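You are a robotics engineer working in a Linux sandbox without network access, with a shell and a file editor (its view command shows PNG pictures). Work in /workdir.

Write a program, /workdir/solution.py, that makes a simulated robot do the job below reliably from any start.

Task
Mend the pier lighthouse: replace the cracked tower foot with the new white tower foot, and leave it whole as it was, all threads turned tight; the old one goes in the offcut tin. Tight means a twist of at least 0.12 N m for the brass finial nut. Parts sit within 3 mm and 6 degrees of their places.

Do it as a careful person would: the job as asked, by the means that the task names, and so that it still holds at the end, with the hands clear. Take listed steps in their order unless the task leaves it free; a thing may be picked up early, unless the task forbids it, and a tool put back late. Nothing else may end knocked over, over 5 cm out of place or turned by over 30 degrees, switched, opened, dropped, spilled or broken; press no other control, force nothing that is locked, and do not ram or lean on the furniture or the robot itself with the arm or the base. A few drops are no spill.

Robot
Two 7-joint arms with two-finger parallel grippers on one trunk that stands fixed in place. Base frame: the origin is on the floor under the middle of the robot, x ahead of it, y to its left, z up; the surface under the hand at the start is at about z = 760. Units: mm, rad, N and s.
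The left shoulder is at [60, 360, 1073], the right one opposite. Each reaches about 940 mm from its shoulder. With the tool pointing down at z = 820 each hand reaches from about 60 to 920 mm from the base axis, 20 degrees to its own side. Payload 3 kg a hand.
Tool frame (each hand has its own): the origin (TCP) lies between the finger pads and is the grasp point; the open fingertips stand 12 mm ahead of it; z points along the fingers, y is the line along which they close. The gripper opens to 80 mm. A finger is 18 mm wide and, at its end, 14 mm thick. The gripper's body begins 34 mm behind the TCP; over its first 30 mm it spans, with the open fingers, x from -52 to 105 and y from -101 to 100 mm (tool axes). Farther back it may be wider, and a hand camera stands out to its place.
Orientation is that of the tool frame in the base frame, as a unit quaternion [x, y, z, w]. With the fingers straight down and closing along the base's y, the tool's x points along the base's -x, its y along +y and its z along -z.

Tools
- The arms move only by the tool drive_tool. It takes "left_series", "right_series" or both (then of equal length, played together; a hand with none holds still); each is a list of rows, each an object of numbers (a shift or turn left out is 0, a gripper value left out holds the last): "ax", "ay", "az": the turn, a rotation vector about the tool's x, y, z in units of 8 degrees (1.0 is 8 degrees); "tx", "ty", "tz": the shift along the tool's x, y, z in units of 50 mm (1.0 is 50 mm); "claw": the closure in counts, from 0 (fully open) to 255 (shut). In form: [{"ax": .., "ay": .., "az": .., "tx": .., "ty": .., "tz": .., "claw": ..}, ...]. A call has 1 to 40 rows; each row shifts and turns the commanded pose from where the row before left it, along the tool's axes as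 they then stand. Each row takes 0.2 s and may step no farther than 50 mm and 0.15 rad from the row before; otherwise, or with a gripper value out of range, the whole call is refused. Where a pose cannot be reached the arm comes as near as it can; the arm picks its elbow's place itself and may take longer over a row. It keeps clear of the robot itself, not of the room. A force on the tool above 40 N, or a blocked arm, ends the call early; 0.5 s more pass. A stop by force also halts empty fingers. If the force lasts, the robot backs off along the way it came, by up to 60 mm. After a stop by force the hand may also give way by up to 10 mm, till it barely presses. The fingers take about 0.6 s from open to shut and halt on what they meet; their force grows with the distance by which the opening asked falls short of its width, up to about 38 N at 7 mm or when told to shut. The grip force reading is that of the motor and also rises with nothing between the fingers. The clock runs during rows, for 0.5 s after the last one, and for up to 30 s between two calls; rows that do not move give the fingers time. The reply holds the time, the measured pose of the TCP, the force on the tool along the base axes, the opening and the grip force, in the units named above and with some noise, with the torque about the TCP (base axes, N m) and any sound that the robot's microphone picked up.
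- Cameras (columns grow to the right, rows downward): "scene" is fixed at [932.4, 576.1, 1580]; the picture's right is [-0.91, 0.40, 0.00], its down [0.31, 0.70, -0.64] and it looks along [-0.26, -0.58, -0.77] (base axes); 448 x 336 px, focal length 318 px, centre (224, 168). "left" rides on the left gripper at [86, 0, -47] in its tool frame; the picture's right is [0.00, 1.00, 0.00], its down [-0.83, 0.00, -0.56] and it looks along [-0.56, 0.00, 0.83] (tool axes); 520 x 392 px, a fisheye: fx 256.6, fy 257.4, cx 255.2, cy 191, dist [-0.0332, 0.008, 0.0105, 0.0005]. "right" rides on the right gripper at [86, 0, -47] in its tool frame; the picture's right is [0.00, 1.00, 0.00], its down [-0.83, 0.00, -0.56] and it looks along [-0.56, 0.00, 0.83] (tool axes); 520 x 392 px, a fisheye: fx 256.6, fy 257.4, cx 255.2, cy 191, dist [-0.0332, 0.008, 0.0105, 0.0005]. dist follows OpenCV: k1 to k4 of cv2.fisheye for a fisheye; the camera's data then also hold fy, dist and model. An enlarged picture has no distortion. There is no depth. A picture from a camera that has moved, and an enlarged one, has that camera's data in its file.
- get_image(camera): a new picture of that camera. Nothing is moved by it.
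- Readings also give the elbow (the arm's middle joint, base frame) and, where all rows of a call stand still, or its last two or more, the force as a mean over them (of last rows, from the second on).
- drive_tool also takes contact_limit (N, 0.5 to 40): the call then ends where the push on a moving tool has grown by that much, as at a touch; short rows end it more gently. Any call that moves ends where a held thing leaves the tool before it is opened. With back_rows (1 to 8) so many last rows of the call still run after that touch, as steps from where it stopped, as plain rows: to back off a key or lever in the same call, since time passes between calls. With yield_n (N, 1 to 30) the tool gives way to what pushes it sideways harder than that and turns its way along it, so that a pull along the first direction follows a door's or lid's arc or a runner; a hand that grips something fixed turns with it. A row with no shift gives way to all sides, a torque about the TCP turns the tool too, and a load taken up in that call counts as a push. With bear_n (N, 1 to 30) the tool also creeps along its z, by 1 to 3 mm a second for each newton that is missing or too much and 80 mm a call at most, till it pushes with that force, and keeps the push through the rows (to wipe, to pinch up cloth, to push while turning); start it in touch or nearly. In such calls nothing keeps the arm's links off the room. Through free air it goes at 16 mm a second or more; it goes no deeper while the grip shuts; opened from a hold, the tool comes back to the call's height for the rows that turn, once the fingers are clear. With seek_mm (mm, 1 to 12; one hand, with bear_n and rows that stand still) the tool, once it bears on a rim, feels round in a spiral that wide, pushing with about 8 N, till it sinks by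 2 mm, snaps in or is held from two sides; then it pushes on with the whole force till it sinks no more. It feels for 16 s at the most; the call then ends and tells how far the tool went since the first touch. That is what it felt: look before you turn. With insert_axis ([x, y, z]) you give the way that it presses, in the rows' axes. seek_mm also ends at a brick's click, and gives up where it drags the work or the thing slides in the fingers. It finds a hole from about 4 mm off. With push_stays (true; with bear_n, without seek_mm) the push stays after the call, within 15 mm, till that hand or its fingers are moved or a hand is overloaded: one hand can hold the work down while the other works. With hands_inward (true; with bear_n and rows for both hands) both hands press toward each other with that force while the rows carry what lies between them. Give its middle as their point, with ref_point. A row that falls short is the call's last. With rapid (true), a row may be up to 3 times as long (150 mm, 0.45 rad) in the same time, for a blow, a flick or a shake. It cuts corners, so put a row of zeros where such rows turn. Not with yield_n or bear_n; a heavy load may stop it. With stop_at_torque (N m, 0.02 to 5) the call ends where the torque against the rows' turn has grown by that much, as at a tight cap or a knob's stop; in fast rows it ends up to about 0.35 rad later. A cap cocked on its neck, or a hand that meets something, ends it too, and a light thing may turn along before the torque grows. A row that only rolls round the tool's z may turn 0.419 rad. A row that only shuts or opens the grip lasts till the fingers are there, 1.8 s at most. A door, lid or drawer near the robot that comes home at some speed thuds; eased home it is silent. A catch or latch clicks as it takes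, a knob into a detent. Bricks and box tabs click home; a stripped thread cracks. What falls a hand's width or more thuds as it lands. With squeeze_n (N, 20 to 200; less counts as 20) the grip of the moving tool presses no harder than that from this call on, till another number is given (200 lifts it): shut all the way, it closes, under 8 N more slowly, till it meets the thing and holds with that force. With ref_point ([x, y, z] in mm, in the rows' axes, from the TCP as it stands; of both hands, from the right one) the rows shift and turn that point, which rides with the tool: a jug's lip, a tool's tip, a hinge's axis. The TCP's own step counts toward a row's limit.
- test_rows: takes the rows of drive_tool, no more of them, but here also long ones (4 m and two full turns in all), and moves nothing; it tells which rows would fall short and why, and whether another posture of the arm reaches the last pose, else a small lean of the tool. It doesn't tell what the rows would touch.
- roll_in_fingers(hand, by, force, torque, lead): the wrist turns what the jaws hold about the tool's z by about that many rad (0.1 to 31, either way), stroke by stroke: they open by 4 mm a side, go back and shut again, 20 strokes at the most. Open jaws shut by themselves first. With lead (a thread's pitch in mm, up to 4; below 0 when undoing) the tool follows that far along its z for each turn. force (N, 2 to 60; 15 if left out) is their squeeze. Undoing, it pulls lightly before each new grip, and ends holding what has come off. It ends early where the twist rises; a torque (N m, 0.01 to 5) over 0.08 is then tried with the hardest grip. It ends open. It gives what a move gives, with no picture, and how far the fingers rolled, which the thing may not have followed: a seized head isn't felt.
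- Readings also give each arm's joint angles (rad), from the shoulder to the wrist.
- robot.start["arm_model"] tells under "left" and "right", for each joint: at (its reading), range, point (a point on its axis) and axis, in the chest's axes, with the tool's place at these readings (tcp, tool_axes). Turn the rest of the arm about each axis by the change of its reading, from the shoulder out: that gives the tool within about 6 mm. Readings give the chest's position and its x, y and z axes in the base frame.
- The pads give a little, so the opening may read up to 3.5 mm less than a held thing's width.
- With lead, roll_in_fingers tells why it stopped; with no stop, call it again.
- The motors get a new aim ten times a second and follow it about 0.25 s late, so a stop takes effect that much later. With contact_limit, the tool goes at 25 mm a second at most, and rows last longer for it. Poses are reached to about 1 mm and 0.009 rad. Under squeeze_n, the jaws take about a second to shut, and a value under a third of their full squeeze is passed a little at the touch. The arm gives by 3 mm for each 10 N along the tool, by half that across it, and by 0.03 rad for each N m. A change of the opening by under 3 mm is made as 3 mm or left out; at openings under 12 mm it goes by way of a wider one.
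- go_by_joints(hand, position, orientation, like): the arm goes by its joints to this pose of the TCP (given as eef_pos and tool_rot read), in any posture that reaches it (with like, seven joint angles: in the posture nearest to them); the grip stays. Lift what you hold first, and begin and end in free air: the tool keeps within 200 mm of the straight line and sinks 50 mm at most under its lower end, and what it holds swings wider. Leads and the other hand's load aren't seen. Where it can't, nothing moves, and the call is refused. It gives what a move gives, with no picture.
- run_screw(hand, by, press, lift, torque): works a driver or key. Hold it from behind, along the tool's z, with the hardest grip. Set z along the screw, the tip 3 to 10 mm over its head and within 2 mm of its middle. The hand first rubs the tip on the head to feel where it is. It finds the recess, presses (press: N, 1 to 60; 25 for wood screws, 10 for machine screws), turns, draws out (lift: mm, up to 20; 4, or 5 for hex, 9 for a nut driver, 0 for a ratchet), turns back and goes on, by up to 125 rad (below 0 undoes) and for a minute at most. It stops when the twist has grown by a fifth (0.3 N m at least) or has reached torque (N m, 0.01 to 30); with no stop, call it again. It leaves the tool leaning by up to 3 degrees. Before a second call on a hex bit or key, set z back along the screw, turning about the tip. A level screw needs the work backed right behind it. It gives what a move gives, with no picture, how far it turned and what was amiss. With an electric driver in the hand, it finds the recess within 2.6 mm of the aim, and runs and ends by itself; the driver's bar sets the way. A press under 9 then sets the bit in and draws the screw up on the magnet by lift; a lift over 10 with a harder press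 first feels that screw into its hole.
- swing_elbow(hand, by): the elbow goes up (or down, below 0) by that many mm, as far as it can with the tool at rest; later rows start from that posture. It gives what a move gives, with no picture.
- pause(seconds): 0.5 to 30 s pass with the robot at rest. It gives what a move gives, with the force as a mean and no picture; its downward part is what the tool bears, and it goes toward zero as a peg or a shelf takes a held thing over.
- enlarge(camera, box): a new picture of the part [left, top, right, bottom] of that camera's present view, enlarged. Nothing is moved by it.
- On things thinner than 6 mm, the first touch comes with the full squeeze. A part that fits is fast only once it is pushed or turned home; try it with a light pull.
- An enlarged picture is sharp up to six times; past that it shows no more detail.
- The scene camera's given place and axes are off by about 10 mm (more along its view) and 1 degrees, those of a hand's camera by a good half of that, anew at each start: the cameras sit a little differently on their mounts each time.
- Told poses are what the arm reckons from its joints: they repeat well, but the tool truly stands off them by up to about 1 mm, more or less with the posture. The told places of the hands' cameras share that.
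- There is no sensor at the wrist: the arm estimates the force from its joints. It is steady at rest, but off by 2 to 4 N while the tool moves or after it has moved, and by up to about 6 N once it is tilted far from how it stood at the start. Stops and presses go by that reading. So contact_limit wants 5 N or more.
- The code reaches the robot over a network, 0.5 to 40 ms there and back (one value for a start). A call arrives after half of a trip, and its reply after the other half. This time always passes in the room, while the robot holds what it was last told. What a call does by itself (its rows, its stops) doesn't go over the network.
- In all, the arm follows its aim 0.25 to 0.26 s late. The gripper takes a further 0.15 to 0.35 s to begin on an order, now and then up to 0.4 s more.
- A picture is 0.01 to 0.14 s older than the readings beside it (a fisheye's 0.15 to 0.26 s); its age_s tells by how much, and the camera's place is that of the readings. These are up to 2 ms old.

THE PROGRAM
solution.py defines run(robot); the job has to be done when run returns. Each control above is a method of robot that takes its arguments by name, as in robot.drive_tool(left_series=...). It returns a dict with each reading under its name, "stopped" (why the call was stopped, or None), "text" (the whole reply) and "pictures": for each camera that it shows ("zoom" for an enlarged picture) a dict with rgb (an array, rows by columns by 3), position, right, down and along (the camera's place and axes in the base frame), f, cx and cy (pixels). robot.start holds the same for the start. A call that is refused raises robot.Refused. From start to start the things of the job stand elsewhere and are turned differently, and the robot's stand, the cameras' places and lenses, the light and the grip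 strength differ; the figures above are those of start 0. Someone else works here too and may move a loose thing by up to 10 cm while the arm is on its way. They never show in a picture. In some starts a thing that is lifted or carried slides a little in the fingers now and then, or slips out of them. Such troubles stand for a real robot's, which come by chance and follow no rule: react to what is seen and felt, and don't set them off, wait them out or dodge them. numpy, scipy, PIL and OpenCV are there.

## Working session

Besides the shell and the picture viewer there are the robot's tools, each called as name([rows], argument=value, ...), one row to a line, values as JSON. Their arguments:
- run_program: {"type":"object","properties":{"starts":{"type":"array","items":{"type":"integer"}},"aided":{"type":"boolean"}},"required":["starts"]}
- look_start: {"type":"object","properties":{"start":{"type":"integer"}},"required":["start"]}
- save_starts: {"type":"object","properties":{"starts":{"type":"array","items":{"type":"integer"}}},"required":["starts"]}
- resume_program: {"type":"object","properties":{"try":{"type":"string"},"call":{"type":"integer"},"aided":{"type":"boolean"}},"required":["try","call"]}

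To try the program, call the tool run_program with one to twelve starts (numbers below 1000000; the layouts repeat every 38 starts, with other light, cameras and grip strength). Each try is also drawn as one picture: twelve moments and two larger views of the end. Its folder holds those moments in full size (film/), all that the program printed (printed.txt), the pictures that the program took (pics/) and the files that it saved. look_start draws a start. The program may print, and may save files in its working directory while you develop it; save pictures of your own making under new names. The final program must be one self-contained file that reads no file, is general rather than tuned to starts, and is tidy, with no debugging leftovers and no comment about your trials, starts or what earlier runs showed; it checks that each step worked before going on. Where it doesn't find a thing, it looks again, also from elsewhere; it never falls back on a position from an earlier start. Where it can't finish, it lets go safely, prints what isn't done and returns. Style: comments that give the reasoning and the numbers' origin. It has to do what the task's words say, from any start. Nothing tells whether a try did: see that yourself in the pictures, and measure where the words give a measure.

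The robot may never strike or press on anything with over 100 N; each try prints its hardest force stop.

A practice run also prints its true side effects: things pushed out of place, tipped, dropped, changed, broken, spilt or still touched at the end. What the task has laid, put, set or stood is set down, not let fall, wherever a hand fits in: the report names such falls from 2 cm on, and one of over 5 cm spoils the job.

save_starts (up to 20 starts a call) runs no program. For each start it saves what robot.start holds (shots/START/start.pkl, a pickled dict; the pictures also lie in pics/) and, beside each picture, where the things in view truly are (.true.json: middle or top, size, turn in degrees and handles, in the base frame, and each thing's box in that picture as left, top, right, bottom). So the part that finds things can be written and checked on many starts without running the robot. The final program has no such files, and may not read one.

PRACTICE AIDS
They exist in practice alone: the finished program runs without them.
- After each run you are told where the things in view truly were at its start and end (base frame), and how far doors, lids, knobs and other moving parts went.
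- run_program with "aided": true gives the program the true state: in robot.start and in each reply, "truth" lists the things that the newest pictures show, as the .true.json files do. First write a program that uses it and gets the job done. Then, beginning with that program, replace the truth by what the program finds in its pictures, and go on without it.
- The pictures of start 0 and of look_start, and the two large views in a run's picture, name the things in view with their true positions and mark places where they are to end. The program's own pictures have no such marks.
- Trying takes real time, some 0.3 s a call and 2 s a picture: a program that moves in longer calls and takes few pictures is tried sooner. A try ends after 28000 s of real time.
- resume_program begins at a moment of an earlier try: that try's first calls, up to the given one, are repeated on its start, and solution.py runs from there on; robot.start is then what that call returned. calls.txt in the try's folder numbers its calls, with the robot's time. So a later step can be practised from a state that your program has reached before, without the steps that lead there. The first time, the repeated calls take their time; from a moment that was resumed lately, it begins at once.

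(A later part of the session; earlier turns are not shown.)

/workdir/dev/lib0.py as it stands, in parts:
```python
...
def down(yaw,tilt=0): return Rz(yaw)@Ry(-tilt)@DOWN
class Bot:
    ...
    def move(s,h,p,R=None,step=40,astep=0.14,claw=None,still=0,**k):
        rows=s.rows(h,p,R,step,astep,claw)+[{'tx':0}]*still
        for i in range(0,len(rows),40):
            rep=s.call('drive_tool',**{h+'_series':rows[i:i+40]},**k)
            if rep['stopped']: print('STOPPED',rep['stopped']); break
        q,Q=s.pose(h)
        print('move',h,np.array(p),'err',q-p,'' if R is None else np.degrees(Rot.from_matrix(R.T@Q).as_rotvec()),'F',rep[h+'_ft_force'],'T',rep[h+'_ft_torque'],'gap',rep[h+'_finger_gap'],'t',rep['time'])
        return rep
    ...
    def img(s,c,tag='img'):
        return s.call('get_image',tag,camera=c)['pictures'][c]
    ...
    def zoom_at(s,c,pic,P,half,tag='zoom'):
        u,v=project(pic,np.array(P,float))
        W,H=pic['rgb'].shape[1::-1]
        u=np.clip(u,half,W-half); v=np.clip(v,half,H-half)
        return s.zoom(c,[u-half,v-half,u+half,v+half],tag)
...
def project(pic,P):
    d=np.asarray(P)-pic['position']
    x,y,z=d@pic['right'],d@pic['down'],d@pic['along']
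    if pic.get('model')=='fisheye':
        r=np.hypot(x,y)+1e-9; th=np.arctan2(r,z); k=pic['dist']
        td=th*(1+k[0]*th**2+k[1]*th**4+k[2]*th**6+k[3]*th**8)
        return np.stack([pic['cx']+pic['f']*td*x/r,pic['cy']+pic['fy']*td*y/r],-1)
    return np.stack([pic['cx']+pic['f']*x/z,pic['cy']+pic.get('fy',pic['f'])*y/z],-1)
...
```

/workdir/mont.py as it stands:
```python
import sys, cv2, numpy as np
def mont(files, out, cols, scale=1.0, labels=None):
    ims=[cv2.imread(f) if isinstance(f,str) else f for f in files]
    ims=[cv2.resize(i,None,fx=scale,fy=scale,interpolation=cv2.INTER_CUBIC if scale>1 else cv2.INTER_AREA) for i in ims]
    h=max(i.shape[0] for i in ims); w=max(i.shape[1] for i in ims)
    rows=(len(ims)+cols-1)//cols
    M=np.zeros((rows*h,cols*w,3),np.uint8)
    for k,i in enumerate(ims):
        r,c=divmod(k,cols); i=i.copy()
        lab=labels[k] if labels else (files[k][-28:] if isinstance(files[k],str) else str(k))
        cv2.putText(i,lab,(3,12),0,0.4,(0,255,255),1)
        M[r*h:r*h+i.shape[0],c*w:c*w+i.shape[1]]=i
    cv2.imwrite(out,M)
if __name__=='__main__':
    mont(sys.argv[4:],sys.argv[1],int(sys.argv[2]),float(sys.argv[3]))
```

run_program(starts=[2,6], aided=true)

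```text
start 2: the program ran to its end; ended at 28 s after 67 calls; force stops 0; side effects: none; picture: runs/006_start2/film.png
truly, at the start (base frame, mm): model pier middle [436.0, -154.0, 832.0], turned -92.0 degrees; white tower foot middle [509.0, -12.0, 778.0], turned -89.0 degrees; red tower top middle [436.0, -154.0, 833.0], turned -92.0 degrees; black gallery middle [436.0, -154.0, 856.0], turned -92.0 degrees; yellow lantern middle [436.0, -154.0, 869.0], turned -92.0 degrees; green roof middle [436.0, -154.0, 888.0], turned -92.0 degrees; brass finial nut middle [436.0, -154.0, 906.0], turned -92.0 degrees; cracked tower foot middle [436.0, -154.0, 800.0], turned -92.0 degrees; offcut tin top [600.0, -560.0, 761.0], turned -90.0 degrees; cork sanding block middle [540.0, -400.0, 772.0], turned -82.0 degrees; tiny jet middle [540.0, -228.0, 764.0], turned -90.0 degrees; spare runner middle [540.0, -230.0, 762.0], turned -90.0 degrees; frigate hull middle [530.0, 190.0, 769.0], turned -93.0 degrees; middle table drawer middle [417.0, -30.0, 654.0], slid to 0.0 (shut 0.0, open 310.0); destroyer hull middle [600.0, 200.0, 769.0], turned -78.0 degrees; dusting brush middle [515.0, -570.0, 776.0], turned -87.0 degrees
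truly, at the end (base frame, mm): model pier middle [436.0, -154.0, 832.0], turned -92.0 degrees; white tower foot middle [509.0, -12.0, 778.0], turned -89.0 degrees; red tower top middle [436.0, -154.0, 833.0], turned -92.0 degrees; black gallery middle [436.0, -154.0, 856.0], turned -92.0 degrees; yellow lantern middle [436.0, -154.0, 869.0], turned -92.0 degrees; green roof middle [436.0, -154.0, 888.0], turned -92.0 degrees; brass finial nut middle [436.0, -154.0, 906.0], turned -92.0 degrees; cracked tower foot middle [436.0, -154.0, 800.0], turned -92.0 degrees; offcut tin top [600.0, -560.0, 761.0], turned -90.0 degrees; tiny jet middle [540.0, -228.0, 764.0], turned -90.0 degrees; spare runner middle [540.0, -230.0, 762.0], turned -90.0 degrees; middle table drawer middle [417.0, -30.0, 654.0], slid to 0.0 (shut 0.0, open 310.0); cork sanding block middle [540.0, -400.0, 772.0], turned -82.0 degrees; blue detail brush middle [555.0, 419.0, 763.0], turned -93.0 degrees; frigate hull middle [530.0, 190.0, 769.0], turned -93.0 degrees; red paint brush middle [595.0, 429.0, 763.0], turned -86.0 degrees
truly, parts that move: middle table drawer slides from 0 (shut) to 310 (open) mm: 0 at the start, 0 to 0 on the way, 0 at the end; kitchen scale tare button slides from 0 (shut) to 2 (open) mm: -0 at the start, -0 to -0 on the way, -0 at the end
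[-0.3 -0.3  0. ] meas-cmd [0.  0.8 1. ] cam-cmd [-85.3   1.4  48.4] [ 0.563  0.002 -0.827] [0.    1.    0.003] [0.0, 1.0, 0.0, 0.0] [-1.3, -1.4, -1.0] [0.02, -0.23, -0.08]
[ 0.  0. 30.] cmd [-0.3 -0.3 30. ] meas-cmd [0.  0.3 0.9] cam-cmd [-85.2   0.9  48.2] [ 0.564  0.003 -0.826] [0.    1.    0.004] [0.0, 1.0, 0.0, 0.0] [-1.9, -1.2, 0.6] [0.03, -0.37, 0.14]
[  0.   0. -30.] cmd [-0.3 -0.3  0. ] meas-cmd [0.  0.8 0.2] cam-cmd [-85.2   1.5  47.7] [ 0.563  0.002 -0.827] [0.001 1.    0.002] [0.0, 1.0, 0.0, 0.0] [-1.0, -2.0, 0.6] [0.33, -0.2, 0.0]
[ 0.  0. -5.] cmd [-0.3 -0.3 -5. ] meas-cmd [-0.2  0.7 -0.2] cam-cmd [-85.5   1.3  47.5] [ 0.562  0.002 -0.827] [0.    1.    0.002] [0.0, 1.0, 0.0, -0.001] [-0.4, -2.1, 0.3] [0.38, -0.14, 0.1]
[0. 0. 5.] cmd [-0.3 -0.3  0. ] meas-cmd [-0.1  0.7  0.5] cam-cmd [-85.2   1.2  47.9] [ 0.564  0.002 -0.826] [0.001 1.    0.003] [0.0, 1.0, 0.0, 0.0] [-0.8, -1.8, -0.3] [0.4, -0.31, 0.07]
[ 0. 30.  0.] cmd [-0.3 29.7  0. ] meas-cmd [-0.3  0.3  0.3] cam-cmd [-85.3   0.7  47.5] [ 0.562  0.    -0.827] [0. 1. 0.] [0.0, 1.0, -0.001, -0.001] [0.3, -1.8, 0.2] [0.28, -0.09, 0.01]
[  0. -30.   0.] cmd [-0.3 -0.3  0. ] meas-cmd [-0.4  0.6  0.6] cam-cmd [-85.5   1.1  47.9] [ 0.564  0.004 -0.826] [0.001 1.    0.005] [0.0, 1.0, 0.001, 0.0] [-2.3, 0.2, -1.8] [0.04, -0.32, 0.01]
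[  0. -30.   0.] cmd [ -0.3 -30.3   0. ] meas-cmd [0.4 0.5 0.2] cam-cmd [-84.8   0.7  47.7] [ 0.563  0.004 -0.827] [-0.001  1.     0.004] [0.0, 1.0, 0.001, 0.0] [-0.8, -1.1, 0.7] [0.24, -0.21, -0.11]
[ 0. 30.  0.] cmd [-0.3 -0.3  0. ] meas-cmd [-0.3  0.4  0.4] cam-cmd [-85.6   1.1  47.9] [ 0.563 -0.    -0.827] [0.002 1.    0.001] [0.001, 1.0, -0.001, 0.0] [0.7, -1.8, -0.6] [0.09, -0.07, -0.06]
[30.  0.  0.] cmd [29.7 -0.3  0. ] meas-cmd [ 0.4 -0.4  0.8] cam-cmd [-84.7   0.4  48.4] [ 0.561  0.002 -0.828] [0.    1.    0.002] [0.0, 1.0, -0.001, -0.001] [-1.0, -1.6, 1.2] [0.2, -0.19, -0.02]
[-30.   0.   0.] cmd [-0.3 -0.3  0. ] meas-cmd [0.2 0.4 0.2] cam-cmd [-85.3   1.2  47.4] [ 0.565  0.003 -0.825] [0.001 1.    0.004] [0.0, 1.0, 0.001, 0.001] [0.7, -2.2, -0.4] [0.39, -0.27, -0.12]
[-30.   0.   0.] cmd [-30.3  -0.3   0. ] meas-cmd [ 0.4 -0.1  0.3] cam-cmd [-85.1   0.6  47.4] [ 0.565  0.002 -0.825] [0.001 1.    0.003] [0.001, 1.0, 0.0, 0.001] [-0.6, -1.0, 0.1] [0.24, -0.26, -0.04]
[30.  0.  0.] cmd [-0.3 -0.3  0. ] meas-cmd [ 0.3 -0.3  1.1] cam-cmd [-84.5   0.6  48.5] [ 0.562  0.002 -0.827] [0.001 1.    0.002] [0.0, 1.0, 0.0, -0.001] [-1.6, -2.0, 0.6] [0.27, -0.25, -0.08]

start 6: the program ran to its end; ended at 31 s after 67 calls; force stops 0; side effects: none; picture: runs/006_start6/film.png
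truly, at the start (base frame, mm): model pier middle [698.0, -73.0, 832.0], turned -101.0 degrees; white tower foot middle [653.0, 57.0, 778.0], turned -85.0 degrees; red tower top middle [698.0, -73.0, 833.0], turned -101.0 degrees; black gallery middle [698.0, -73.0, 856.0], turned -101.0 degrees; yellow lantern middle [698.0, -73.0, 869.0], turned -101.0 degrees; green roof middle [698.0, -73.0, 888.0], turned -101.0 degrees; brass finial nut middle [698.0, -73.0, 906.0], turned -101.0 degrees; cracked tower foot middle [698.0, -73.0, 800.0], turned -101.0 degrees; offcut tin top [700.0, -560.0, 761.0], turned -90.0 degrees; frigate hull middle [630.0, 190.0, 769.0], turned -93.0 degrees; cork sanding block middle [640.0, -400.0, 772.0], turned -82.0 degrees; destroyer hull middle [700.0, 200.0, 769.0], turned -78.0 degrees; dusting brush middle [615.0, -570.0, 776.0], turned -87.0 degrees; offcut tin middle [700.0, -560.0, 774.0], turned -96.0 degrees; tiny jet middle [640.0, -228.0, 764.0], turned -90.0 degrees; spare runner middle [640.0, -230.0, 762.0], turned -90.0 degrees
truly, at the end (base frame, mm): model pier middle [698.0, -73.0, 832.0], turned -101.0 degrees; white tower foot middle [653.0, 57.0, 778.0], turned -85.0 degrees; red tower top middle [698.0, -73.0, 833.0], turned -101.0 degrees; black gallery middle [698.0, -73.0, 856.0], turned -101.0 degrees; yellow lantern middle [698.0, -73.0, 869.0], turned -101.0 degrees; green roof middle [698.0, -73.0, 888.0], turned -101.0 degrees; brass finial nut middle [698.0, -73.0, 906.0], turned -101.0 degrees; cracked tower foot middle [698.0, -73.0, 800.0], turned -101.0 degrees; offcut tin top [700.0, -560.0, 761.0], turned -90.0 degrees; tiny jet middle [640.0, -228.0, 764.0], turned -90.0 degrees; spare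 runner middle [640.0, -230.0, 762.0], turned -90.0 degrees; tiny narrow delta jet middle [947.0, -14.0, 769.0], turned -90.0 degrees; tiny folded-wing radar plane middle [955.0, -47.0, 772.0], turned -90.0 degrees; frigate hull middle [630.0, 190.0, 769.0], turned -93.0 degrees; destroyer hull middle [700.0, 200.0, 769.0], turned -78.0 degrees; tiny short-winged fighter middle [948.0, 24.0, 768.0], turned -90.0 degrees
 1.3  47.4] [ 0.562  0.001 -0.827] [-0.001  1.     0.   ] [0.0, 1.0, 0.0, -0.001] [-0.9, -0.7, -0.5] [0.07, -0.13, 0.19]
[ 0.  0. 30.] cmd [-0.3 -0.3 30. ] meas-cmd [-1.1  0.6 -0.1] cam-cmd [-87.5   0.8  47.3] [ 0.562  0.001 -0.827] [-0.001  1.     0.   ] [0.0, 1.0, 0.0, -0.001] [-0.7, 1.8, 0.5] [-0.19, -0.11, 0.1]
[  0.   0. -30.] cmd [-0.3 -0.3  0. ] meas-cmd [-0.6  0.7  0. ] cam-cmd [-87.1   1.   47.8] [ 0.562  0.001 -0.827] [-0.001  1.    -0.   ] [0.0, 1.0, 0.0, -0.001] [0.5, -1.8, -1.2] [0.2, 0.03, 0.11]
[ 0.  0. -5.] cmd [-0.3 -0.3 -5. ] meas-cmd [-0.9  0.6  0.4] cam-cmd [-87.    1.1  48. ] [ 0.562  0.001 -0.827] [-0.001  1.     0.   ] [0.0, 1.0, 0.0, -0.001] [-0.1, -0.9, -0.8] [0.15, -0.01, 0.22]
[0. 0. 5.] cmd [-0.3 -0.3  0. ] meas-cmd [-0.9  0.6  0.7] cam-cmd [-87.3   0.9  48. ] [ 0.562  0.001 -0.827] [-0.001  1.     0.   ] [0.0, 1.0, 0.0, 0.0] [-0.6, -0.8, -1.4] [0.19, 0.04, -0.07]
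[ 0. 30.  0.] cmd [-0.3 29.7  0. ] meas-cmd [-0.2 -0.2 -0.2] cam-cmd [-86.8   0.9  47. ] [ 0.561 -0.002 -0.828] [ 0.     1.    -0.002] [0.001, 1.0, -0.002, -0.001] [1.4, 0.4, 0.2] [0.0, 0.13, 0.19]
[  0. -30.   0.] cmd [-0.3 -0.3  0. ] meas-cmd [-0.7  1.  -0.1] cam-cmd [-86.9   1.6  47.3] [ 0.562  0.001 -0.827] [-0.001  1.     0.   ] [0.0, 1.0, 0.0, 0.0] [-1.0, 0.3, -0.4] [-0.07, -0.16, -0.06]
[  0. -30.   0.] cmd [ -0.3 -30.3   0. ] meas-cmd [-0.8  1.6  0.4] cam-cmd [-87.1   1.7  48. ] [ 0.562  0.001 -0.827] [-0.001  1.     0.   ] [-0.001, 1.0, 0.0, 0.0] [-1.4, -0.7, -0.6] [0.04, -0.21, 0.31]
[ 0. 30.  0.] cmd [-0.3 -0.3  0. ] meas-cmd [-0.5  1.2  0.1] cam-cmd [-86.9   1.8  47.5] [ 0.561 -0.002 -0.828] [ 0.001  1.    -0.001] [0.001, 1.0, -0.001, -0.001] [-0.7, -0.1, -1.0] [0.08, -0.18, 0.14]
[30.  0.  0.] cmd [29.7 -0.3  0. ] meas-cmd [-1.   1.6  0.3] cam-cmd [-87.2   1.8  47.7] [ 0.561  0.001 -0.828] [-0.001  1.     0.001] [0.0, 1.0, 0.0, -0.001] [-0.7, 0.3, 0.8] [-0.13, -0.15, 0.24]
[-30.   0.   0.] cmd [-0.3 -0.3  0. ] meas-cmd [-0.8  1.   0.1] cam-cmd [-87.3   1.4  47.8] [ 0.563  0.    -0.826] [-0.  1. -0.] [0.0, 1.0, -0.001, 0.0] [0.3, -0.1, -0.2] [-0.03, -0.1, 0.01]
[-30.   0.   0.] cmd [-30.3  -0.3   0. ] meas-cmd [-0.4  1.1 -0.4] cam-cmd [-87.    1.4  46.9] [ 0.564  0.001 -0.826] [-0.001  1.     0.   ] [-0.001, 1.0, 0.0, 0.001] [-1.0, 0.8, -0.8] [-0.14, -0.06, -0.16]
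[30.  0.  0.] cmd [-0.3 -0.3  0. ] meas-cmd [-0.8  1.3  0.2] cam-cmd [-87.1   1.4  47.3] [ 0.56   0.001 -0.828] [-0.001  1.     0.   ] [0.0, 1.0, 0.0, -0.002] [-0.4, -0.3, 0.5] [0.03, 0.04, 0.25]
```

```bash
cd /workdir; cat runs/00[67]*/printed.txt
```

```text
move left [ 420  350 1100] err [ 0.  -0.2 -0.3] [0.229 0.    0.115] F [-1.5, -0.6, 0.1] T [0.13, -0.33, 0.22] gap 80.0 t 2.5
move right [ 436. -154.  935.] err [-0.6  0.9  0.5] [0.229 0.115 0.115] F [-1.0, -1.8, 0.5] T [0.23, -0.18, 0.09] gap 80.0 t 4.6
first cmd [0. 0. 0.] meas-cmd [-0.6  0.9  0.5] cam-cmd [-86.    1.5  48.2] [ 0.562 -0.001 -0.827] [ 0.002  1.    -0.   ] [0.001, 1.0, -0.002, -0.001] [-1.0, -1.8, 0.5] [0.23, -0.18, 0.09]
[0. 0. 0.] cmd [0. 0. 0.] meas-cmd [-0.2  0.8  0.6] cam-cmd [-85.5   1.2  48.1] [ 0.563  0.002 -0.826] [0.    1.    0.003] [0.0, 1.0, 0.0, 0.0] [-1.3, -1.4, 0.8] [0.34, -0.3, 0.13]
[0. 0. 0.] cmd [0. 0. 0.] meas-cmd [-0.2  0.7  0.6] cam-cmd [-85.4   1.1  48.1] [ 0.563  0.002 -0.827] [0.    1.    0.003] [0.0, 1.0, 0.0, 0.0] [-1.3, -1.5, 0.7] [0.35, -0.29, 0.13]
[0.3 0.  0. ] cmd [0.3 0.  0. ] meas-cmd [-0.5  0.7  0.6] cam-cmd [-85.8   1.2  48.1] [ 0.563  0.002 -0.827] [0.    1.    0.003] [0.0, 1.0, 0.0, 0.0] [-1.3, -1.5, 0.7] [0.34, -0.29, 0.13]
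[0.3 0.  0. ] cmd [0.6 0.  0. ] meas-cmd [-0.3 -0.3  0.7] cam-cmd [-85.6   0.4  48.2] [ 0.563  0.002 -0.827] [0.    1.    0.002] [0.0, 1.0, 0.0, 0.0] [-2.0, -0.9, 1.1] [0.27, -0.14, 0.11]
[0.3 0.  0. ] cmd [0.9 0.  0. ] meas-cmd [0.3 0.5 0.6] cam-cmd [-85.2   0.9  48.1] [ 0.563  0.002 -0.827] [0.    1.    0.003] [0.0, 1.0, 0.0, 0.0] [-2.2, -1.2, 0.0] [0.2, -0.08, 0.13]
[0.3 0.  0. ] cmd [1.2 0.  0. ] meas-cmd [0.1 0.5 0.7] cam-cmd [-85.5   0.9  48.1] [ 0.563  0.002 -0.827] [0.    1.    0.003] [0.0, 1.0, 0.0, 0.0] [-2.2, -1.1, 0.0] [0.2, -0.08, 0.12]
[-0.3  0.   0. ] cmd [0.9 0.  0. ] meas-cmd [0.4 0.5 0.7] cam-cmd [-85.2   0.9  48.1] [ 0.563  0.002 -0.827] [0.    1.    0.003] [0.0, 1.0, 0.0, 0.0] [-2.2, -1.1, 0.0] [0.19, -0.08, 0.12]
[-0.3  0.   0. ] cmd [0.6 0.  0. ] meas-cmd [0.7 0.5 0.7] cam-cmd [-84.9   0.9  48.1] [ 0.563  0.002 -0.827] [0.    1.    0.003] [0.0, 1.0, 0.0, 0.0] [-2.2, -1.1, -0.1] [0.19, -0.08, 0.12]
[-0.3  0.   0. ] cmd [0.3 0.  0. ] meas-cmd [0.9 0.5 0.7] cam-cmd [-84.6   0.9  48.1] [ 0.563  0.002 -0.827] [0.    1.    0.003] [0.0, 1.0, 0.0, 0.0] [-2.2, -1.1, 0.0] [0.19, -0.08, 0.12]
[-0.3  0.   0. ] cmd [0. 0. 0.] meas-cmd [ 0.3 -0.2  1. ] cam-cmd [-85.    0.5  48.4] [ 0.563  0.002 -0.826] [0.    1.    0.003] [0.0, 1.0, 0.0, 0.0] [-3.0, -0.5, -0.1] [0.16, -0.33, 0.09]
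[-0.3  0.   0. ] cmd [-0.3  0.   0. ] meas-cmd [-0.2  0.8  0.9] cam-cmd [-85.3   1.1  48.3] [ 0.563  0.002 -0.826] [0.    1.    0.003] [0.0, 1.0, 0.0, 0.0] [-2.1, -0.4, 0.1] [0.21, -0.17, 0.11]
[0.  0.3 0. ] cmd [-0.3  0.3  0. ] meas-cmd [-0.1  0.5  0.9] cam-cmd [-85.3   0.8  48.3] [ 0.563  0.002 -0.826] [0.    1.    0.003] [0.0, 1.0, 0.0, 0.0] [-2.1, -0.4, 0.2] [0.21, -0.16, 0.1]
[0.  0.3 0. ] cmd [-0.3  0.6  0. ] meas-cmd [-0.1  0.2  0.9] cam-cmd [-85.3   0.5  48.3] [ 0.563  0.002 -0.826] [0.    1.    0.003] [0.0, 1.0, 0.0, 0.0] [-2.1, -0.4, 0.1] [0.2, -0.17, 0.11]
[0.  0.3 0. ] cmd [-0.3  0.9  0. ] meas-cmd [-0.1 -0.1  0.9] cam-cmd [-85.3   0.2  48.3] [ 0.563  0.002 -0.826] [0.    1.    0.003] [0.0, 1.0, 0.0, 0.0] [-2.0, -0.4, 0.2] [0.21, -0.17, 0.11]
[0.  0.3 0. ] cmd [-0.3  1.2  0. ] meas-cmd [0.1 0.9 0.8] cam-cmd [-85.4   1.4  48.1] [ 0.563  0.002 -0.827] [0.    1.    0.002] [0.0, 1.0, 0.0, 0.0] [-2.2, -1.7, -1.5] [0.2, -0.56, 0.07]
[ 0.  -0.3  0. ] cmd [-0.3  0.9  0. ] meas-cmd [0.1 1.2 0.8] cam-cmd [-85.4   1.6  48.1] [ 0.563  0.002 -0.827] [0.    1.    0.002] [0.0, 1.0, 0.0, 0.0] [-2.2, -1.8, -1.5] [0.2, -0.56, 0.07]
[ 0.  -0.3  0. ] cmd [-0.3  0.6  0. ] meas-cmd [ 0.  -0.2  1.1] cam-cmd [-85.3   0.5  48.5] [ 0.563  0.002 -0.826] [0.    1.    0.003] [0.0, 1.0, 0.0, 0.0] [-1.3, -1.4, -1.0] [0.02, -0.23, -0.08]
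[ 0.  -0.3  0. ] cmd [-0.3  0.3  0. ] meas-cmd [0.  0.2 1. ] cam-cmd [-85.3   0.8  48.4] [ 0.563  0.002 -0.827] [0.    1.    0.003] [0.0, 1.0, 0.0, 0.0] [-1.3, -1.4, -0.9] [0.03, -0.23, -0.08]
[ 0.  -0.3  0. ] cmd [-0.3  0.   0. ] meas-cmd [0.  0.5 1. ] cam-cmd [-85.3   1.1  48.4] [ 0.563  0.002 -0.827] [0.    1.    0.003] [0.0, 1.0, 0.0, 0.0] [-1.3, -1.4, -0.9] [0.03, -0.23, -0.08]
[ 0.  -0.3  0. ] cmd [-0.3 -0.3  0. ] meas-cmd [0.  0.8 1. ] cam-cmd [-85.3   1.4  48.4] [ 0.563  0.002 -0.827] [0.    1.    0.003] [0.0, 1.0, 0.0, 0.0] [-1.3, -1.4, -1.0] [0.02, -0.23, -0.08]
[ 0.  0. 30.] cmd [-0.3 -0.3 30. ] meas-cmd [0.  0.3 0.9] cam-cmd [-85.2   0.9  48.2] [ 0.564  0.003 -0.826] [0.    1.    0.004] [0.0, 1.0, 0.0, 0.0] [-1.9, -1.2, 0.6] [0.03, -0.37, 0.14]
[  0.   0. -30.] cmd [-0.3 -0.3  0. ] meas-cmd [0.  0.8 0.2] cam-cmd [-85.2   1.5  47.7] [ 0.563  0.002 -0.827] [0.001 1.    0.002] [0.0, 1.0, 0.0, 0.0] [-1.0, -2.0, 0.6] [0.33, -0.2, 0.0]
[ 0.  0. -5.] cmd [-0.3 -0.3 -5. ] meas-cmd [-0.2  0.7 -0.2] cam-cmd [-85.5   1.3  47.5] [ 0.562  0.002 -0.827] [0.    1.    0.002] [0.0, 1.0, 0.0, -0.001] [-0.4, -2.1, 0.3] [0.38, -0.14, 0.1]
[0. 0. 5.] cmd [-0.3 -0.3  0. ] meas-cmd [-0.1  0.7  0.5] cam-cmd [-85.2   1.2  47.9] [ 0.564  0.002 -0.826] [0.001 1.    0.003] [0.0, 1.0, 0.0, 0.0] [-0.8, -1.8, -0.3] [0.4, -0.31, 0.07]
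[ 0. 30.  0.] cmd [-0.3 29.7  0. ] meas-cmd [-0.3  0.3  0.3] cam-cmd [-85.3   0.7  47.5] [ 0.562  0.    -0.827] [0. 1. 0.] [0.0, 1.0, -0.001, -0.001] [0.3, -1.8, 0.2] [0.28, -0.09, 0.01]
[  0. -30.   0.] cmd [-0.3 -0.3  0. ] meas-cmd [-0.4  0.6  0.6] cam-cmd [-85.5   1.1  47.9] [ 0.564  0.004 -0.826] [0.001 1.    0.005] [0.0, 1.0, 0.001, 0.0] [-2.3, 0.2, -1.8] [0.04, -0.32, 0.01]
[  0. -30.   0.] cmd [ -0.3 -30.3   0. ] meas-cmd [0.4 0.5 0.2] cam-cmd [-84.8   0.7  47.7] [ 0.563  0.004 -0.827] [-0.001  1.     0.004] [0.0, 1.0, 0.001, 0.0] [-0.8, -1.1, 0.7] [0.24, -0.21, -0.11]
[ 0. 30.  0.] cmd [-0.3 -0.3  0. ] meas-cmd [-0.3  0.4  0.4] cam-cmd [-85.6   1.1  47.9] [ 0.563 -0.    -0.827] [0.002 1.    0.001] [0.001, 1.0, -0.001, 0.0] [0.7, -1.8, -0.6] [0.09, -0.07, -0.06]
[30.  0.  0.] cmd [29.7 -0.3  0. ] meas-cmd [ 0.4 -0.4  0.8] cam-cmd [-84.7   0.4  48.4] [ 0.561  0.002 -0.828] [0.    1.    0.002] [0.0, 1.0, -0.001, -0.001] [-1.0, -1.6, 1.2] [0.2, -0.19, -0.02]
[-30.   0.   0.] cmd [-0.3 -0.3  0. ] meas-cmd [0.2 0.4 0.2] cam-cmd [-85.3   1.2  47.4] [ 0.565  0.003 -0.825] [0.001 1.    0.004] [0.0, 1.0, 0.001, 0.001] [0.7, -2.2, -0.4] [0.39, -0.27, -0.12]
[-30.   0.   0.] cmd [-30.3  -0.3   0. ] meas-cmd [ 0.4 -0.1  0.3] cam-cmd [-85.1   0.6  47.4] [ 0.565  0.002 -0.825] [0.001 1.    0.003] [0.001, 1.0, 0.0, 0.001] [-0.6, -1.0, 0.1] [0.24, -0.26, -0.04]
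[30.  0.  0.] cmd [-0.3 -0.3  0. ] meas-cmd [ 0.3 -0.3  1.1] cam-cmd [-84.5   0.6  48.5] [ 0.562  0.002 -0.827] [0.001 1.    0.002] [0.0, 1.0, 0.0, -0.001] [-1.6, -2.0, 0.6] [0.27, -0.25, -0.08]
move left [ 420  350 1100] err [-0.1  0.6 -0.3] [ 0.229 -0.229  0.   ] F [1.1, -1.2, 1.6] T [0.24, 0.05, -0.03] gap 80.0 t 1.9
move right [698. -73. 935.] err [-0.6  1.2 -0.2] [ 0.115  0.229 -0.115] F [-0.7, 0.8, -1.6] T [-0.07, -0.08, 0.28] gap 80.0 t 4.8
first cmd [0. 0. 0.] meas-cmd [-0.6  1.2 -0.2] cam-cmd [-87.    1.   47.1] [ 0.56  -0.    -0.828] [-0.001  1.    -0.001] [-0.001, 1.0, -0.001, -0.002] [-0.7, 0.8, -1.6] [-0.07, -0.08, 0.28]
[0. 0. 0.] cmd [0. 0. 0.] meas-cmd [-0.7  0.8  0. ] cam-cmd [-86.9   0.8  47.3] [ 0.562  0.    -0.827] [-0.001  1.     0.   ] [0.0, 1.0, 0.0, -0.001] [-1.2, 0.0, -1.6] [-0.13, -0.06, 0.21]
[0. 0. 0.] cmd [0. 0. 0.] meas-cmd [-0.7  0.8  0.1] cam-cmd [-86.9   0.8  47.4] [ 0.562  0.    -0.827] [-0.001  1.     0.   ] [0.0, 1.0, 0.0, 0.0] [-1.3, 0.1, -1.6] [-0.16, -0.07, 0.22]
[0.3 0.  0. ] cmd [0.3 0.  0. ] meas-cmd [-1.   0.8  0.1] cam-cmd [-87.2   0.8  47.3] [ 0.562  0.    -0.827] [-0.001  1.     0.   ] [0.0, 1.0, 0.0, -0.001] [-1.3, 0.2, -1.6] [-0.16, -0.08, 0.2]
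[0.3 0.  0. ] cmd [0.6 0.  0. ] meas-cmd [-1.3  0.8  0.1] cam-cmd [-87.5   0.8  47.3] [ 0.562  0.    -0.827] [-0.001  1.    -0.   ] [0.0, 1.0, 0.0, 0.0] [-1.2, 0.1, -1.5] [-0.16, -0.07, 0.21]
[0.3 0.  0. ] cmd [0.9 0.  0. ] meas-cmd [-0.4  1.  -0.1] cam-cmd [-86.9   1.1  47.4] [ 0.562  0.001 -0.827] [-0.001  1.     0.   ] [0.0, 1.0, 0.0, -0.001] [-1.6, -0.3, -1.1] [-0.06, -0.23, 0.17]
[0.3 0.  0. ] cmd [1.2 0.  0. ] meas-cmd [-0.7  1.   0. ] cam-cmd [-87.3   1.   47.5] [ 0.562  0.001 -0.827] [-0.001  1.     0.   ] [0.0, 1.0, 0.0, 0.0] [-1.7, -0.4, -1.2] [-0.05, -0.25, 0.18]
[-0.3  0.   0. ] cmd [0.9 0.  0. ] meas-cmd [-0.4  1.   0. ] cam-cmd [-87.    1.1  47.5] [ 0.562  0.001 -0.827] [-0.001  1.     0.   ] [0.0, 1.0, 0.0, 0.0] [-1.7, -0.4, -1.2] [-0.05, -0.26, 0.18]
[-0.3  0.   0. ] cmd [0.6 0.  0. ] meas-cmd [-0.1  1.   0. ] cam-cmd [-86.7   1.1  47.5] [ 0.562  0.001 -0.827] [-0.001  1.     0.   ] [0.0, 1.0, 0.0, 0.0] [-1.6, -0.3, -1.2] [-0.06, -0.25, 0.16]
[-0.3  0.   0. ] cmd [0.3 0.  0. ] meas-cmd [-0.7  0.5  0.1] cam-cmd [-87.4   0.9  47.5] [ 0.562  0.001 -0.827] [-0.001  1.     0.   ] [0.0, 1.0, 0.0, -0.001] [-1.1, -1.0, -1.1] [-0.04, -0.13, 0.13]
[-0.3  0.   0. ] cmd [0. 0. 0.] meas-cmd [-0.4  0.5  0.1] cam-cmd [-87.    1.   47.5] [ 0.562  0.001 -0.827] [-0.001  1.     0.   ] [0.0, 1.0, 0.0, -0.001] [-1.1, -1.2, -1.0] [-0.04, -0.14, 0.14]
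[-0.3  0.   0. ] cmd [-0.3  0.   0. ] meas-cmd [-0.1  0.5  0.1] cam-cmd [-86.7   1.   47.5] [ 0.562  0.001 -0.827] [-0.001  1.    -0.   ] [0.0, 1.0, 0.0, -0.001] [-1.1, -1.1, -0.9] [-0.07, -0.14, 0.13]
[0.  0.3 0. ] cmd [-0.3  0.3  0. ] meas-cmd [-0.1  0.2  0.1] cam-cmd [-86.7   0.7  47.5] [ 0.562  0.001 -0.827] [-0.001  1.     0.   ] [0.0, 1.0, 0.0, -0.001] [-1.0, -1.1, -0.9] [-0.04, -0.13, 0.15]
[0.  0.3 0. ] cmd [-0.3  0.6  0. ] meas-cmd [-0.6  1.1  0.2] cam-cmd [-86.8   1.5  47.5] [ 0.562  0.001 -0.827] [-0.001  1.     0.   ] [0.0, 1.0, 0.0, 0.0] [-0.5, -1.2, -0.8] [0.1, -0.1, 0.09]
[0.  0.3 0. ] cmd [-0.3  0.9  0. ] meas-cmd [-0.6  0.7  0.1] cam-cmd [-86.8   1.1  47.5] [ 0.562  0.001 -0.827] [-0.001  1.     0.   ] [0.0, 1.0, 0.0, -0.001] [-0.6, -1.1, -0.8] [0.07, -0.09, 0.1]
[0.  0.3 0. ] cmd [-0.3  1.2  0. ] meas-cmd [-0.6  0.4  0.1] cam-cmd [-86.8   0.8  47.5] [ 0.562  0.001 -0.827] [-0.001  1.     0.   ] [0.0, 1.0, 0.0, 0.0] [-0.4, -1.1, -0.7] [0.09, -0.08, 0.09]
[ 0.  -0.3  0. ] cmd [-0.3  0.9  0. ] meas-cmd [-0.6  0.7  0.1] cam-cmd [-86.8   1.2  47.5] [ 0.562  0.001 -0.827] [-0.001  1.     0.   ] [0.0, 1.0, 0.0, -0.001] [-0.4, -1.1, -0.8] [0.09, -0.07, 0.12]
[ 0.  -0.3  0. ] cmd [-0.3  0.6  0. ] meas-cmd [-0.6  1.   0.1] cam-cmd [-86.8   1.5  47.5] [ 0.562  0.001 -0.827] [-0.001  1.     0.   ] [0.0, 1.0, 0.0, -0.001] [-0.5, -1.1, -0.8] [0.06, -0.1, 0.1]
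[ 0.  -0.3  0. ] cmd [-0.3  0.3  0. ] meas-cmd [-0.4  0.4  0. ] cam-cmd [-86.6   0.7  47.3] [ 0.562  0.001 -0.827] [-0.001  1.     0.   ] [0.0, 1.0, 0.0, -0.001] [-0.7, -1.0, -0.6] [0.03, -0.19, 0.25]
[ 0.  -0.3  0. ] cmd [-0.3  0.   0. ] meas-cmd [-0.3  0.7  0.2] cam-cmd [-86.6   1.   47.4] [ 0.562  0.001 -0.827] [-0.001  1.     0.   ] [0.0, 1.0, 0.0, 0.0] [-0.8, -0.9, -0.6] [0.08, -0.12, 0.19]
[ 0.  -0.3  0. ] cmd [-0.3 -0.3  0. ] meas-cmd [-0.3  1.   0.1] cam-cmd [-86.6   1.3  47.4] [ 0.562  0.001 -0.827] [-0.001  1.     0.   ] [0.0, 1.0, 0.0, -0.001] [-0.9, -0.7, -0.5] [0.07, -0.13, 0.19]
[ 0.  0. 30.] cmd [-0.3 -0.3 30. ] meas-cmd [-1.1  0.6 -0.1] cam-cmd [-87.5   0.8  47.3] [ 0.562  0.001 -0.827] [-0.001  1.     0.   ] [0.0, 1.0, 0.0, -0.001] [-0.7, 1.8, 0.5] [-0.19, -0.11, 0.1]
[  0.   0. -30.] cmd [-0.3 -0.3  0. ] meas-cmd [-0.6  0.7  0. ] cam-cmd [-87.1   1.   47.8] [ 0.562  0.001 -0.827] [-0.001  1.    -0.   ] [0.0, 1.0, 0.0, -0.001] [0.5, -1.8, -1.2] [0.2, 0.03, 0.11]
[ 0.  0. -5.] cmd [-0.3 -0.3 -5. ] meas-cmd [-0.9  0.6  0.4] cam-cmd [-87.    1.1  48. ] [ 0.562  0.001 -0.827] [-0.001  1.     0.   ] [0.0, 1.0, 0.0, -0.001] [-0.1, -0.9, -0.8] [0.15, -0.01, 0.22]
[0. 0. 5.] cmd [-0.3 -0.3  0. ] meas-cmd [-0.9  0.6  0.7] cam-cmd [-87.3   0.9  48. ] [ 0.562  0.001 -0.827] [-0.001  1.     0.   ] [0.0, 1.0, 0.0, 0.0] [-0.6, -0.8, -1.4] [0.19, 0.04, -0.07]
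[ 0. 30.  0.] cmd [-0.3 29.7  0. ] meas-cmd [-0.2 -0.2 -0.2] cam-cmd [-86.8   0.9  47. ] [ 0.561 -0.002 -0.828] [ 0.     1.    -0.002] [0.001, 1.0, -0.002, -0.001] [1.4, 0.4, 0.2] [0.0, 0.13, 0.19]
[  0. -30.   0.] cmd [-0.3 -0.3  0. ] meas-cmd [-0.7  1.  -0.1] cam-cmd [-86.9   1.6  47.3] [ 0.562  0.001 -0.827] [-0.001  1.     0.   ] [0.0, 1.0, 0.0, 0.0] [-1.0, 0.3, -0.4] [-0.07, -0.16, -0.06]
[  0. -30.   0.] cmd [ -0.3 -30.3   0. ] meas-cmd [-0.8  1.6  0.4] cam-cmd [-87.1   1.7  48. ] [ 0.562  0.001 -0.827] [-0.001  1.     0.   ] [-0.001, 1.0, 0.0, 0.0] [-1.4, -0.7, -0.6] [0.04, -0.21, 0.31]
[ 0. 30.  0.] cmd [-0.3 -0.3  0. ] meas-cmd [-0.5  1.2  0.1] cam-cmd [-86.9   1.8  47.5] [ 0.561 -0.002 -0.828] [ 0.001  1.    -0.001] [0.001, 1.0, -0.001, -0.001] [-0.7, -0.1, -1.0] [0.08, -0.18, 0.14]
[30.  0.  0.] cmd [29.7 -0.3  0. ] meas-cmd [-1.   1.6  0.3] cam-cmd [-87.2   1.8  47.7] [ 0.561  0.001 -0.828] [-0.001  1.     0.001] [0.0, 1.0, 0.0, -0.001] [-0.7, 0.3, 0.8] [-0.13, -0.15, 0.24]
[-30.   0.   0.] cmd [-0.3 -0.3  0. ] meas-cmd [-0.8  1.   0.1] cam-cmd [-87.3   1.4  47.8] [ 0.563  0.    -0.826] [-0.  1. -0.] [0.0, 1.0, -0.001, 0.0] [0.3, -0.1, -0.2] [-0.03, -0.1, 0.01]
[-30.   0.   0.] cmd [-30.3  -0.3   0. ] meas-cmd [-0.4  1.1 -0.4] cam-cmd [-87.    1.4  46.9] [ 0.564  0.001 -0.826] [-0.001  1.     0.   ] [-0.001, 1.0, 0.0, 0.001] [-1.0, 0.8, -0.8] [-0.14, -0.06, -0.16]
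[30.  0.  0.] cmd [-0.3 -0.3  0. ] meas-cmd [-0.8  1.3  0.2] cam-cmd [-87.1   1.4  47.3] [ 0.56   0.001 -0.828] [-0.001  1.     0.   ] [0.0, 1.0, 0.0, -0.002] [-0.4, -0.3, 0.5] [0.03, 0.04, 0.25]
```

```bash
cd /workdir; cat > dev/a3.py <<'E'
import sys; sys.path.insert(0,'dev')
from lib0 import *
from mont import mont
for run,P in (('006_start2',[436,-154]),('006_start6',[698,-73])):
    L=pickle.load(open(f'runs/{run}/log.pkl','rb'))
    Z=[(t,r['pictures']['zoom'],s) for t,r,s in L if 'zoom' in r.get('pictures',{})]
    z0=Z[1][1]; g0=cv2.cvtColor(z0['rgb'],cv2.COLOR_RGB2GRAY).astype(np.float32)
    mont([Z[1][1]['rgb'][...,::-1],Z[-1][1]['rgb'][...,::-1]],'v/a.png',2)
    X=np.array([P[0],P[1],889.])
    uv0=project(z0,X); u,v=uv0.astype(int)
    A=[]
    for t,z,s in Z:
        uv=project(z,X)
        if np.linalg.norm(z['position']-z0['position'])>3: continue
        f=lambda z:(lambda a:(a[...,1]-a[...,0])/(a.sum(-1)+30))(z['rgb'].astype(np.float32))
        T=f(z0)[max(v-150,40):min(v+120,480),50:470]
        r=cv2.matchTemplate(f(z),T,cv2.TM_CCOEFF_NORMED); _,m,_,(x,y)=cv2.minMaxLoc(r)
        sx=x+0.5*(r[y,x-1]-r[y,x+1])/(r[y,x-1]-2*r[y,x]+r[y,x+1])-50; sy=y+0.5*(r[y-1,x]-r[y+1,x])/(r[y-1,x]-2*r[y,x]+r[y+1,x])-max(v-150,40)
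        k=z['f']/((X-z['position'])@z['along'])
        # camera by TCP
        z2=dict(z); Rc=np.stack([z['right'],z['down'],z['along']],1); Rc0=np.stack([z0['right'],z0['down'],z0['along']],1)
        z2['position']=np.array(s['right_eef_pos'])+Rc@Rc0.T@(z0['position']-Z[1][2]['right_eef_pos'])
        uv2=project(z2,X)
        A.append(np.r_[np.array([sx,sy])/k,(uv-uv0)/k,(uv2-uv0)/k])
    A=np.array(A); print(A.round(2)); print('cam err',(A[:,:2]-A[:,2:4]).std(0),'tcp err',(A[:,:2]-A[:,4:]).std(0))
E
python3 dev/a3.py 2>&1 || true; cp mont.py dev/; python3 dev/a3.py | grep -E "err|^ *\[" | awk 'NR<=14 || /err/'
```

```text
[[ 2.61 -0.02  0.12  0.5   0.05  0.42]
 [ 0.    0.    0.    0.    0.01 -0.  ]
 [ 0.1  -0.08  0.1  -0.06  0.1   0.  ]
 [ 0.09 -0.04  0.    0.02  0.1   0.  ]
 [ 0.9  -0.61  0.86 -0.43  1.13 -0.44]
 [ 0.18 -1.15  0.29 -0.84  0.29 -1.03]
 [ 0.16 -1.28  0.28 -0.88  0.29 -1.19]
 [ 0.17 -1.26  0.28 -0.87  0.29 -1.18]
 [ 0.17 -1.25  0.29 -0.87  0.3  -1.18]
 [ 0.16 -1.25  0.28 -0.87  0.29 -1.11]
 [ 0.87 -0.7   0.73 -0.6   1.   -0.66]
 [ 0.02 -0.11  0.14 -0.07  0.01  0.02]
 [ 0.06 -0.18  0.13 -0.07  0.   -0.06]
 [ 0.06 -0.16  0.13 -0.07  0.   -0.06]
 [ 0.06 -0.16  0.13 -0.07  0.   -0.06]
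 [-1.55 -0.29 -1.34  0.22 -1.27 -0.12]
 [-1.45 -0.26 -1.25  0.19 -1.28 -0.13]
 [ 0.12 -0.18  0.11 -0.21  0.41 -0.27]
 [ 0.04 -0.2   0.12 -0.12  0.32 -0.2 ]
 [ 0.06 -0.18  0.13 -0.12  0.32 -0.2 ]
 [ 0.05 -0.19  0.12 -0.12  0.32 -0.2 ]
 [ 0.48 -0.84  0.09  0.32  0.32  0.35]
 [ 0.07  0.62  0.35  0.05  0.42  0.19]
 [-1.27  0.15  0.27  0.24  0.42  0.34]
 [ 2.52  0.24  0.69  0.48  0.78  0.44]
 [-0.45 -4.    0.25  0.26  0.66  0.12]
 [ 1.16  2.91  1.   -0.58  1.44 -0.43]]
cam err [0.691 1.093] tcp err [0.73  1.048]
[[-0.21 -0.34 -0.13  0.45 -0.35  0.12]
 [ 0.    0.    0.    0.   -0.   -0.  ]
 [ 0.06 -0.16 -0.01 -0.08 -0.01 -0.07]
 [ 0.06 -0.11  0.   -0.01  0.   -0.07]
 [ 0.08 -0.12  0.01 -0.01  0.01 -0.07]
 [-0.27 -1.03 -0.36 -0.73 -0.22 -0.82]
 [-0.26 -0.89 -0.26 -0.74 -0.22 -0.9 ]
 [-0.28 -0.89 -0.36 -0.74 -0.22 -0.9 ]
 [-0.28 -0.88 -0.36 -0.74 -0.22 -0.9 ]
 [ 0.06  0.12 -0.14 -0.03  0.3  -0.3 ]
 [ 0.06 -0.13 -0.25 -0.09  0.3  -0.3 ]
 [ 0.08 -0.11 -0.24 -0.09  0.31 -0.3 ]
 [ 0.05 -0.14 -0.25 -0.09  0.3  -0.3 ]
 [-1.08  0.04 -1.38 -0.01 -0.92 -0.  ]
 [-0.93  0.12 -1.26  0.01 -0.81  0.07]
 [-0.95  0.09 -1.28 -0.   -0.82  0.07]
 [-0.95  0.11 -1.38 -0.   -0.82  0.07]
 [-0.95  0.11 -1.38 -0.   -0.82  0.07]
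 [-0.95  0.1  -0.28  0.01  0.08  0.  ]
 [ 0.01 -0.14 -0.29 -0.08  0.08 -0.22]
 [ 0.01 -0.09 -0.29 -0.08  0.08 -0.15]
 [ 0.05 -0.17  0.04  0.04  0.4   0.15]
 [ 0.27  0.1   0.17  0.01  0.49 -0.12]
 [-0.07  0.56 -0.59  0.17  0.08  0.28]
 [-1.01  0.65 -0.46  0.17 -0.03  0.03]
 [-1.68 -0.89 -0.27 -0.07  0.11  0.16]
 [ 0.66  1.26 -0.33  0.61 -0.2   0.22]]
cam err [0.427 0.298] tcp err [0.451 0.35 ]
[[ 2.61 -0.02  0.12  0.5   0.05  0.42]
 [ 0.    0.    0.    0.    0.01 -0.  ]
 [ 0.1  -0.08  0.1  -0.06  0.1   0.  ]
 [ 0.09 -0.04  0.    0.02  0.1   0.  ]
 [ 0.9  -0.61  0.86 -0.43  1.13 -0.44]
 [ 0.18 -1.15  0.29 -0.84  0.29 -1.03]
 [ 0.16 -1.28  0.28 -0.88  0.29 -1.19]
 [ 0.17 -1.26  0.28 -0.87  0.29 -1.18]
 [ 0.17 -1.25  0.29 -0.87  0.3  -1.18]
 [ 0.16 -1.25  0.28 -0.87  0.29 -1.11]
 [ 0.87 -0.7   0.73 -0.6   1.   -0.66]
 [ 0.02 -0.11  0.14 -0.07  0.01  0.02]
 [ 0.06 -0.18  0.13 -0.07  0.   -0.06]
 [ 0.06 -0.16  0.13 -0.07  0.   -0.06]
cam err [0.691 1.093] tcp err [0.73  1.048]
cam err [0.427 0.298] tcp err [0.451 0.35 ]
```

```bash
cd /workdir; cat > dev/e4.py <<'E'
def main(b):
    # left hand is the model, right hand looks with the window behind it
    M=np.array([560,120,1000.])
    b.move('left',M,down(0),claw=128)
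    R=down(90,55.7)
    for dz in (40,150):
        cam=M+[-25,-330,dz]
        b.move('right',cam-R@[86,0,-47.],R,still=3)
        pic=b.img('right')
        b.zoom_at('right',pic,M+[-25,0,dz+5],75 if dz==40 else 150,'side')
    cam=M+[-25,-330,40]
    b.move('right',cam-R@[86,0,-47.],R,still=3)
    b.move('left',M,down(90),still=3)
    pic=b.img('right'); b.zoom_at('right',pic,M+[0,0,45],100,'front')
    b.move('left',M,down(-90),still=3)
    pic=b.img('right'); b.zoom_at('right',pic,M+[0,0,45],100,'back')
    b.move('left',M,down(-90,80),still=3)
    pic=b.img('right'); b.zoom_at('right',pic,M+[0,0,0],100,'under')
E
cat dev/lib0.py dev/e4.py > solution.py
```

```text
(no output)
```

run_program(starts=[6])

```text
start 6: the program ran to its end; ended at 22 s after 17 calls; force stops 0; side effects: none; picture: runs/007_start6/film.png
truly, at the start (base frame, mm): model pier middle [698.0, -73.0, 832.0], turned -101.0 degrees; white tower foot middle [653.0, 57.0, 778.0], turned -85.0 degrees; red tower top middle [698.0, -73.0, 833.0], turned -101.0 degrees; black gallery middle [698.0, -73.0, 856.0], turned -101.0 degrees; yellow lantern middle [698.0, -73.0, 869.0], turned -101.0 degrees; green roof middle [698.0, -73.0, 888.0], turned -101.0 degrees; brass finial nut middle [698.0, -73.0, 906.0], turned -101.0 degrees; cracked tower foot middle [698.0, -73.0, 800.0], turned -101.0 degrees; offcut tin top [700.0, -560.0, 761.0], turned -90.0 degrees; frigate hull middle [630.0, 190.0, 769.0], turned -93.0 degrees; cork sanding block middle [640.0, -400.0, 772.0], turned -82.0 degrees; destroyer hull middle [700.0, 200.0, 769.0], turned -78.0 degrees; dusting brush middle [615.0, -570.0, 776.0], turned -87.0 degrees; offcut tin middle [700.0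, -560.0, 774.0], turned -96.0 degrees; tiny jet middle [640.0, -228.0, 764.0], turned -90.0 degrees; spare runner middle [640.0, -230.0, 762.0], turned -90.0 degrees
truly, at the end (base frame, mm): model pier middle [698.0, -73.0, 832.0], turned -101.0 degrees; white tower foot middle [653.0, 57.0, 778.0], turned -85.0 degrees; red tower top middle [698.0, -73.0, 833.0], turned -101.0 degrees; black gallery middle [698.0, -73.0, 856.0], turned -101.0 degrees; yellow lantern middle [698.0, -73.0, 869.0], turned -101.0 degrees; green roof middle [698.0, -73.0, 888.0], turned -101.0 degrees; brass finial nut middle [698.0, -73.0, 906.0], turned -101.0 degrees; cracked tower foot middle [698.0, -73.0, 800.0], turned -101.0 degrees; offcut tin top [700.0, -560.0, 761.0], turned -90.0 degrees; frigate hull middle [630.0, 190.0, 769.0], turned -93.0 degrees; destroyer hull middle [700.0, 200.0, 769.0], turned -78.0 degrees; tug hull middle [785.0, 200.0, 770.0], turned -85.0 degrees; tiny jet middle [640.0, -228.0, 764.0], turned -90.0 degrees; spare runner middle [640.0, -230.0, 762.0], turned -90.0 degrees; blue detail brush middle [655.0, 419.0, 763.0], turned -93.0 degrees; kitchen scale tare button middle [784.0, 375.0, 779.0], slid to -0.0 (shut 0.0, open 2.0)
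truly, parts that move: kitchen scale tare button slides from 0 (shut) to 2 (open) mm: -0 at the start, -0 to -0 on the way, -0 at the end
move left [ 560.  120. 1000.] err [-0.8  0.4 -0.5] [ 0.115 -0.115 -0.115] F [2.2, -0.3, 0.8] T [0.08, 0.32, 0.01] gap 40.2 t 1.6
move right [ 535.    -122.71  1084.559] err [0.    0.51  0.541] [ 0.072 -0.04  -0.038] F [-0.7, 1.2, -2.7] T [-0.2, -0.07, 0.13] gap 80.0 t 5.4
move right [ 535.    -122.71  1194.559] err [-0.2   -0.39  -0.159] [ 0.072 -0.04  -0.038] F [0.1, 2.5, -3.3] T [-0.17, -0.1, 0.19] gap 80.0 t 7.2
move right [ 535.    -122.71  1084.559] err [ 0.     0.11  -0.159] [ 0.072 -0.04  -0.038] F [-0.3, 1.9, -1.9] T [-0.1, -0.21, 0.13] gap 80.0 t 9.0
move left [ 560.  120. 1000.] err [ 0.3 -0.1 -0.1] [ 0.081 -0.081 -0.   ] F [1.7, 0.1, 2.5] T [0.09, 0.19, 0.07] gap 40.2 t 12.5
move left [ 560.  120. 1000.] err [ 0.   0.2 -0.1] [0.162 0.162 0.162] F [1.2, -0.4, -0.3] T [0.09, 0.13, -0.01] gap 40.2 t 18.3
move left [ 560.  120. 1000.] err [-0.1  0.4 -0.1] [ 0.062 -0.192 -0.052] F [0.1, 3.1, 3.9] T [0.32, -0.16, 0.07] gap 40.2 t 21.6
```

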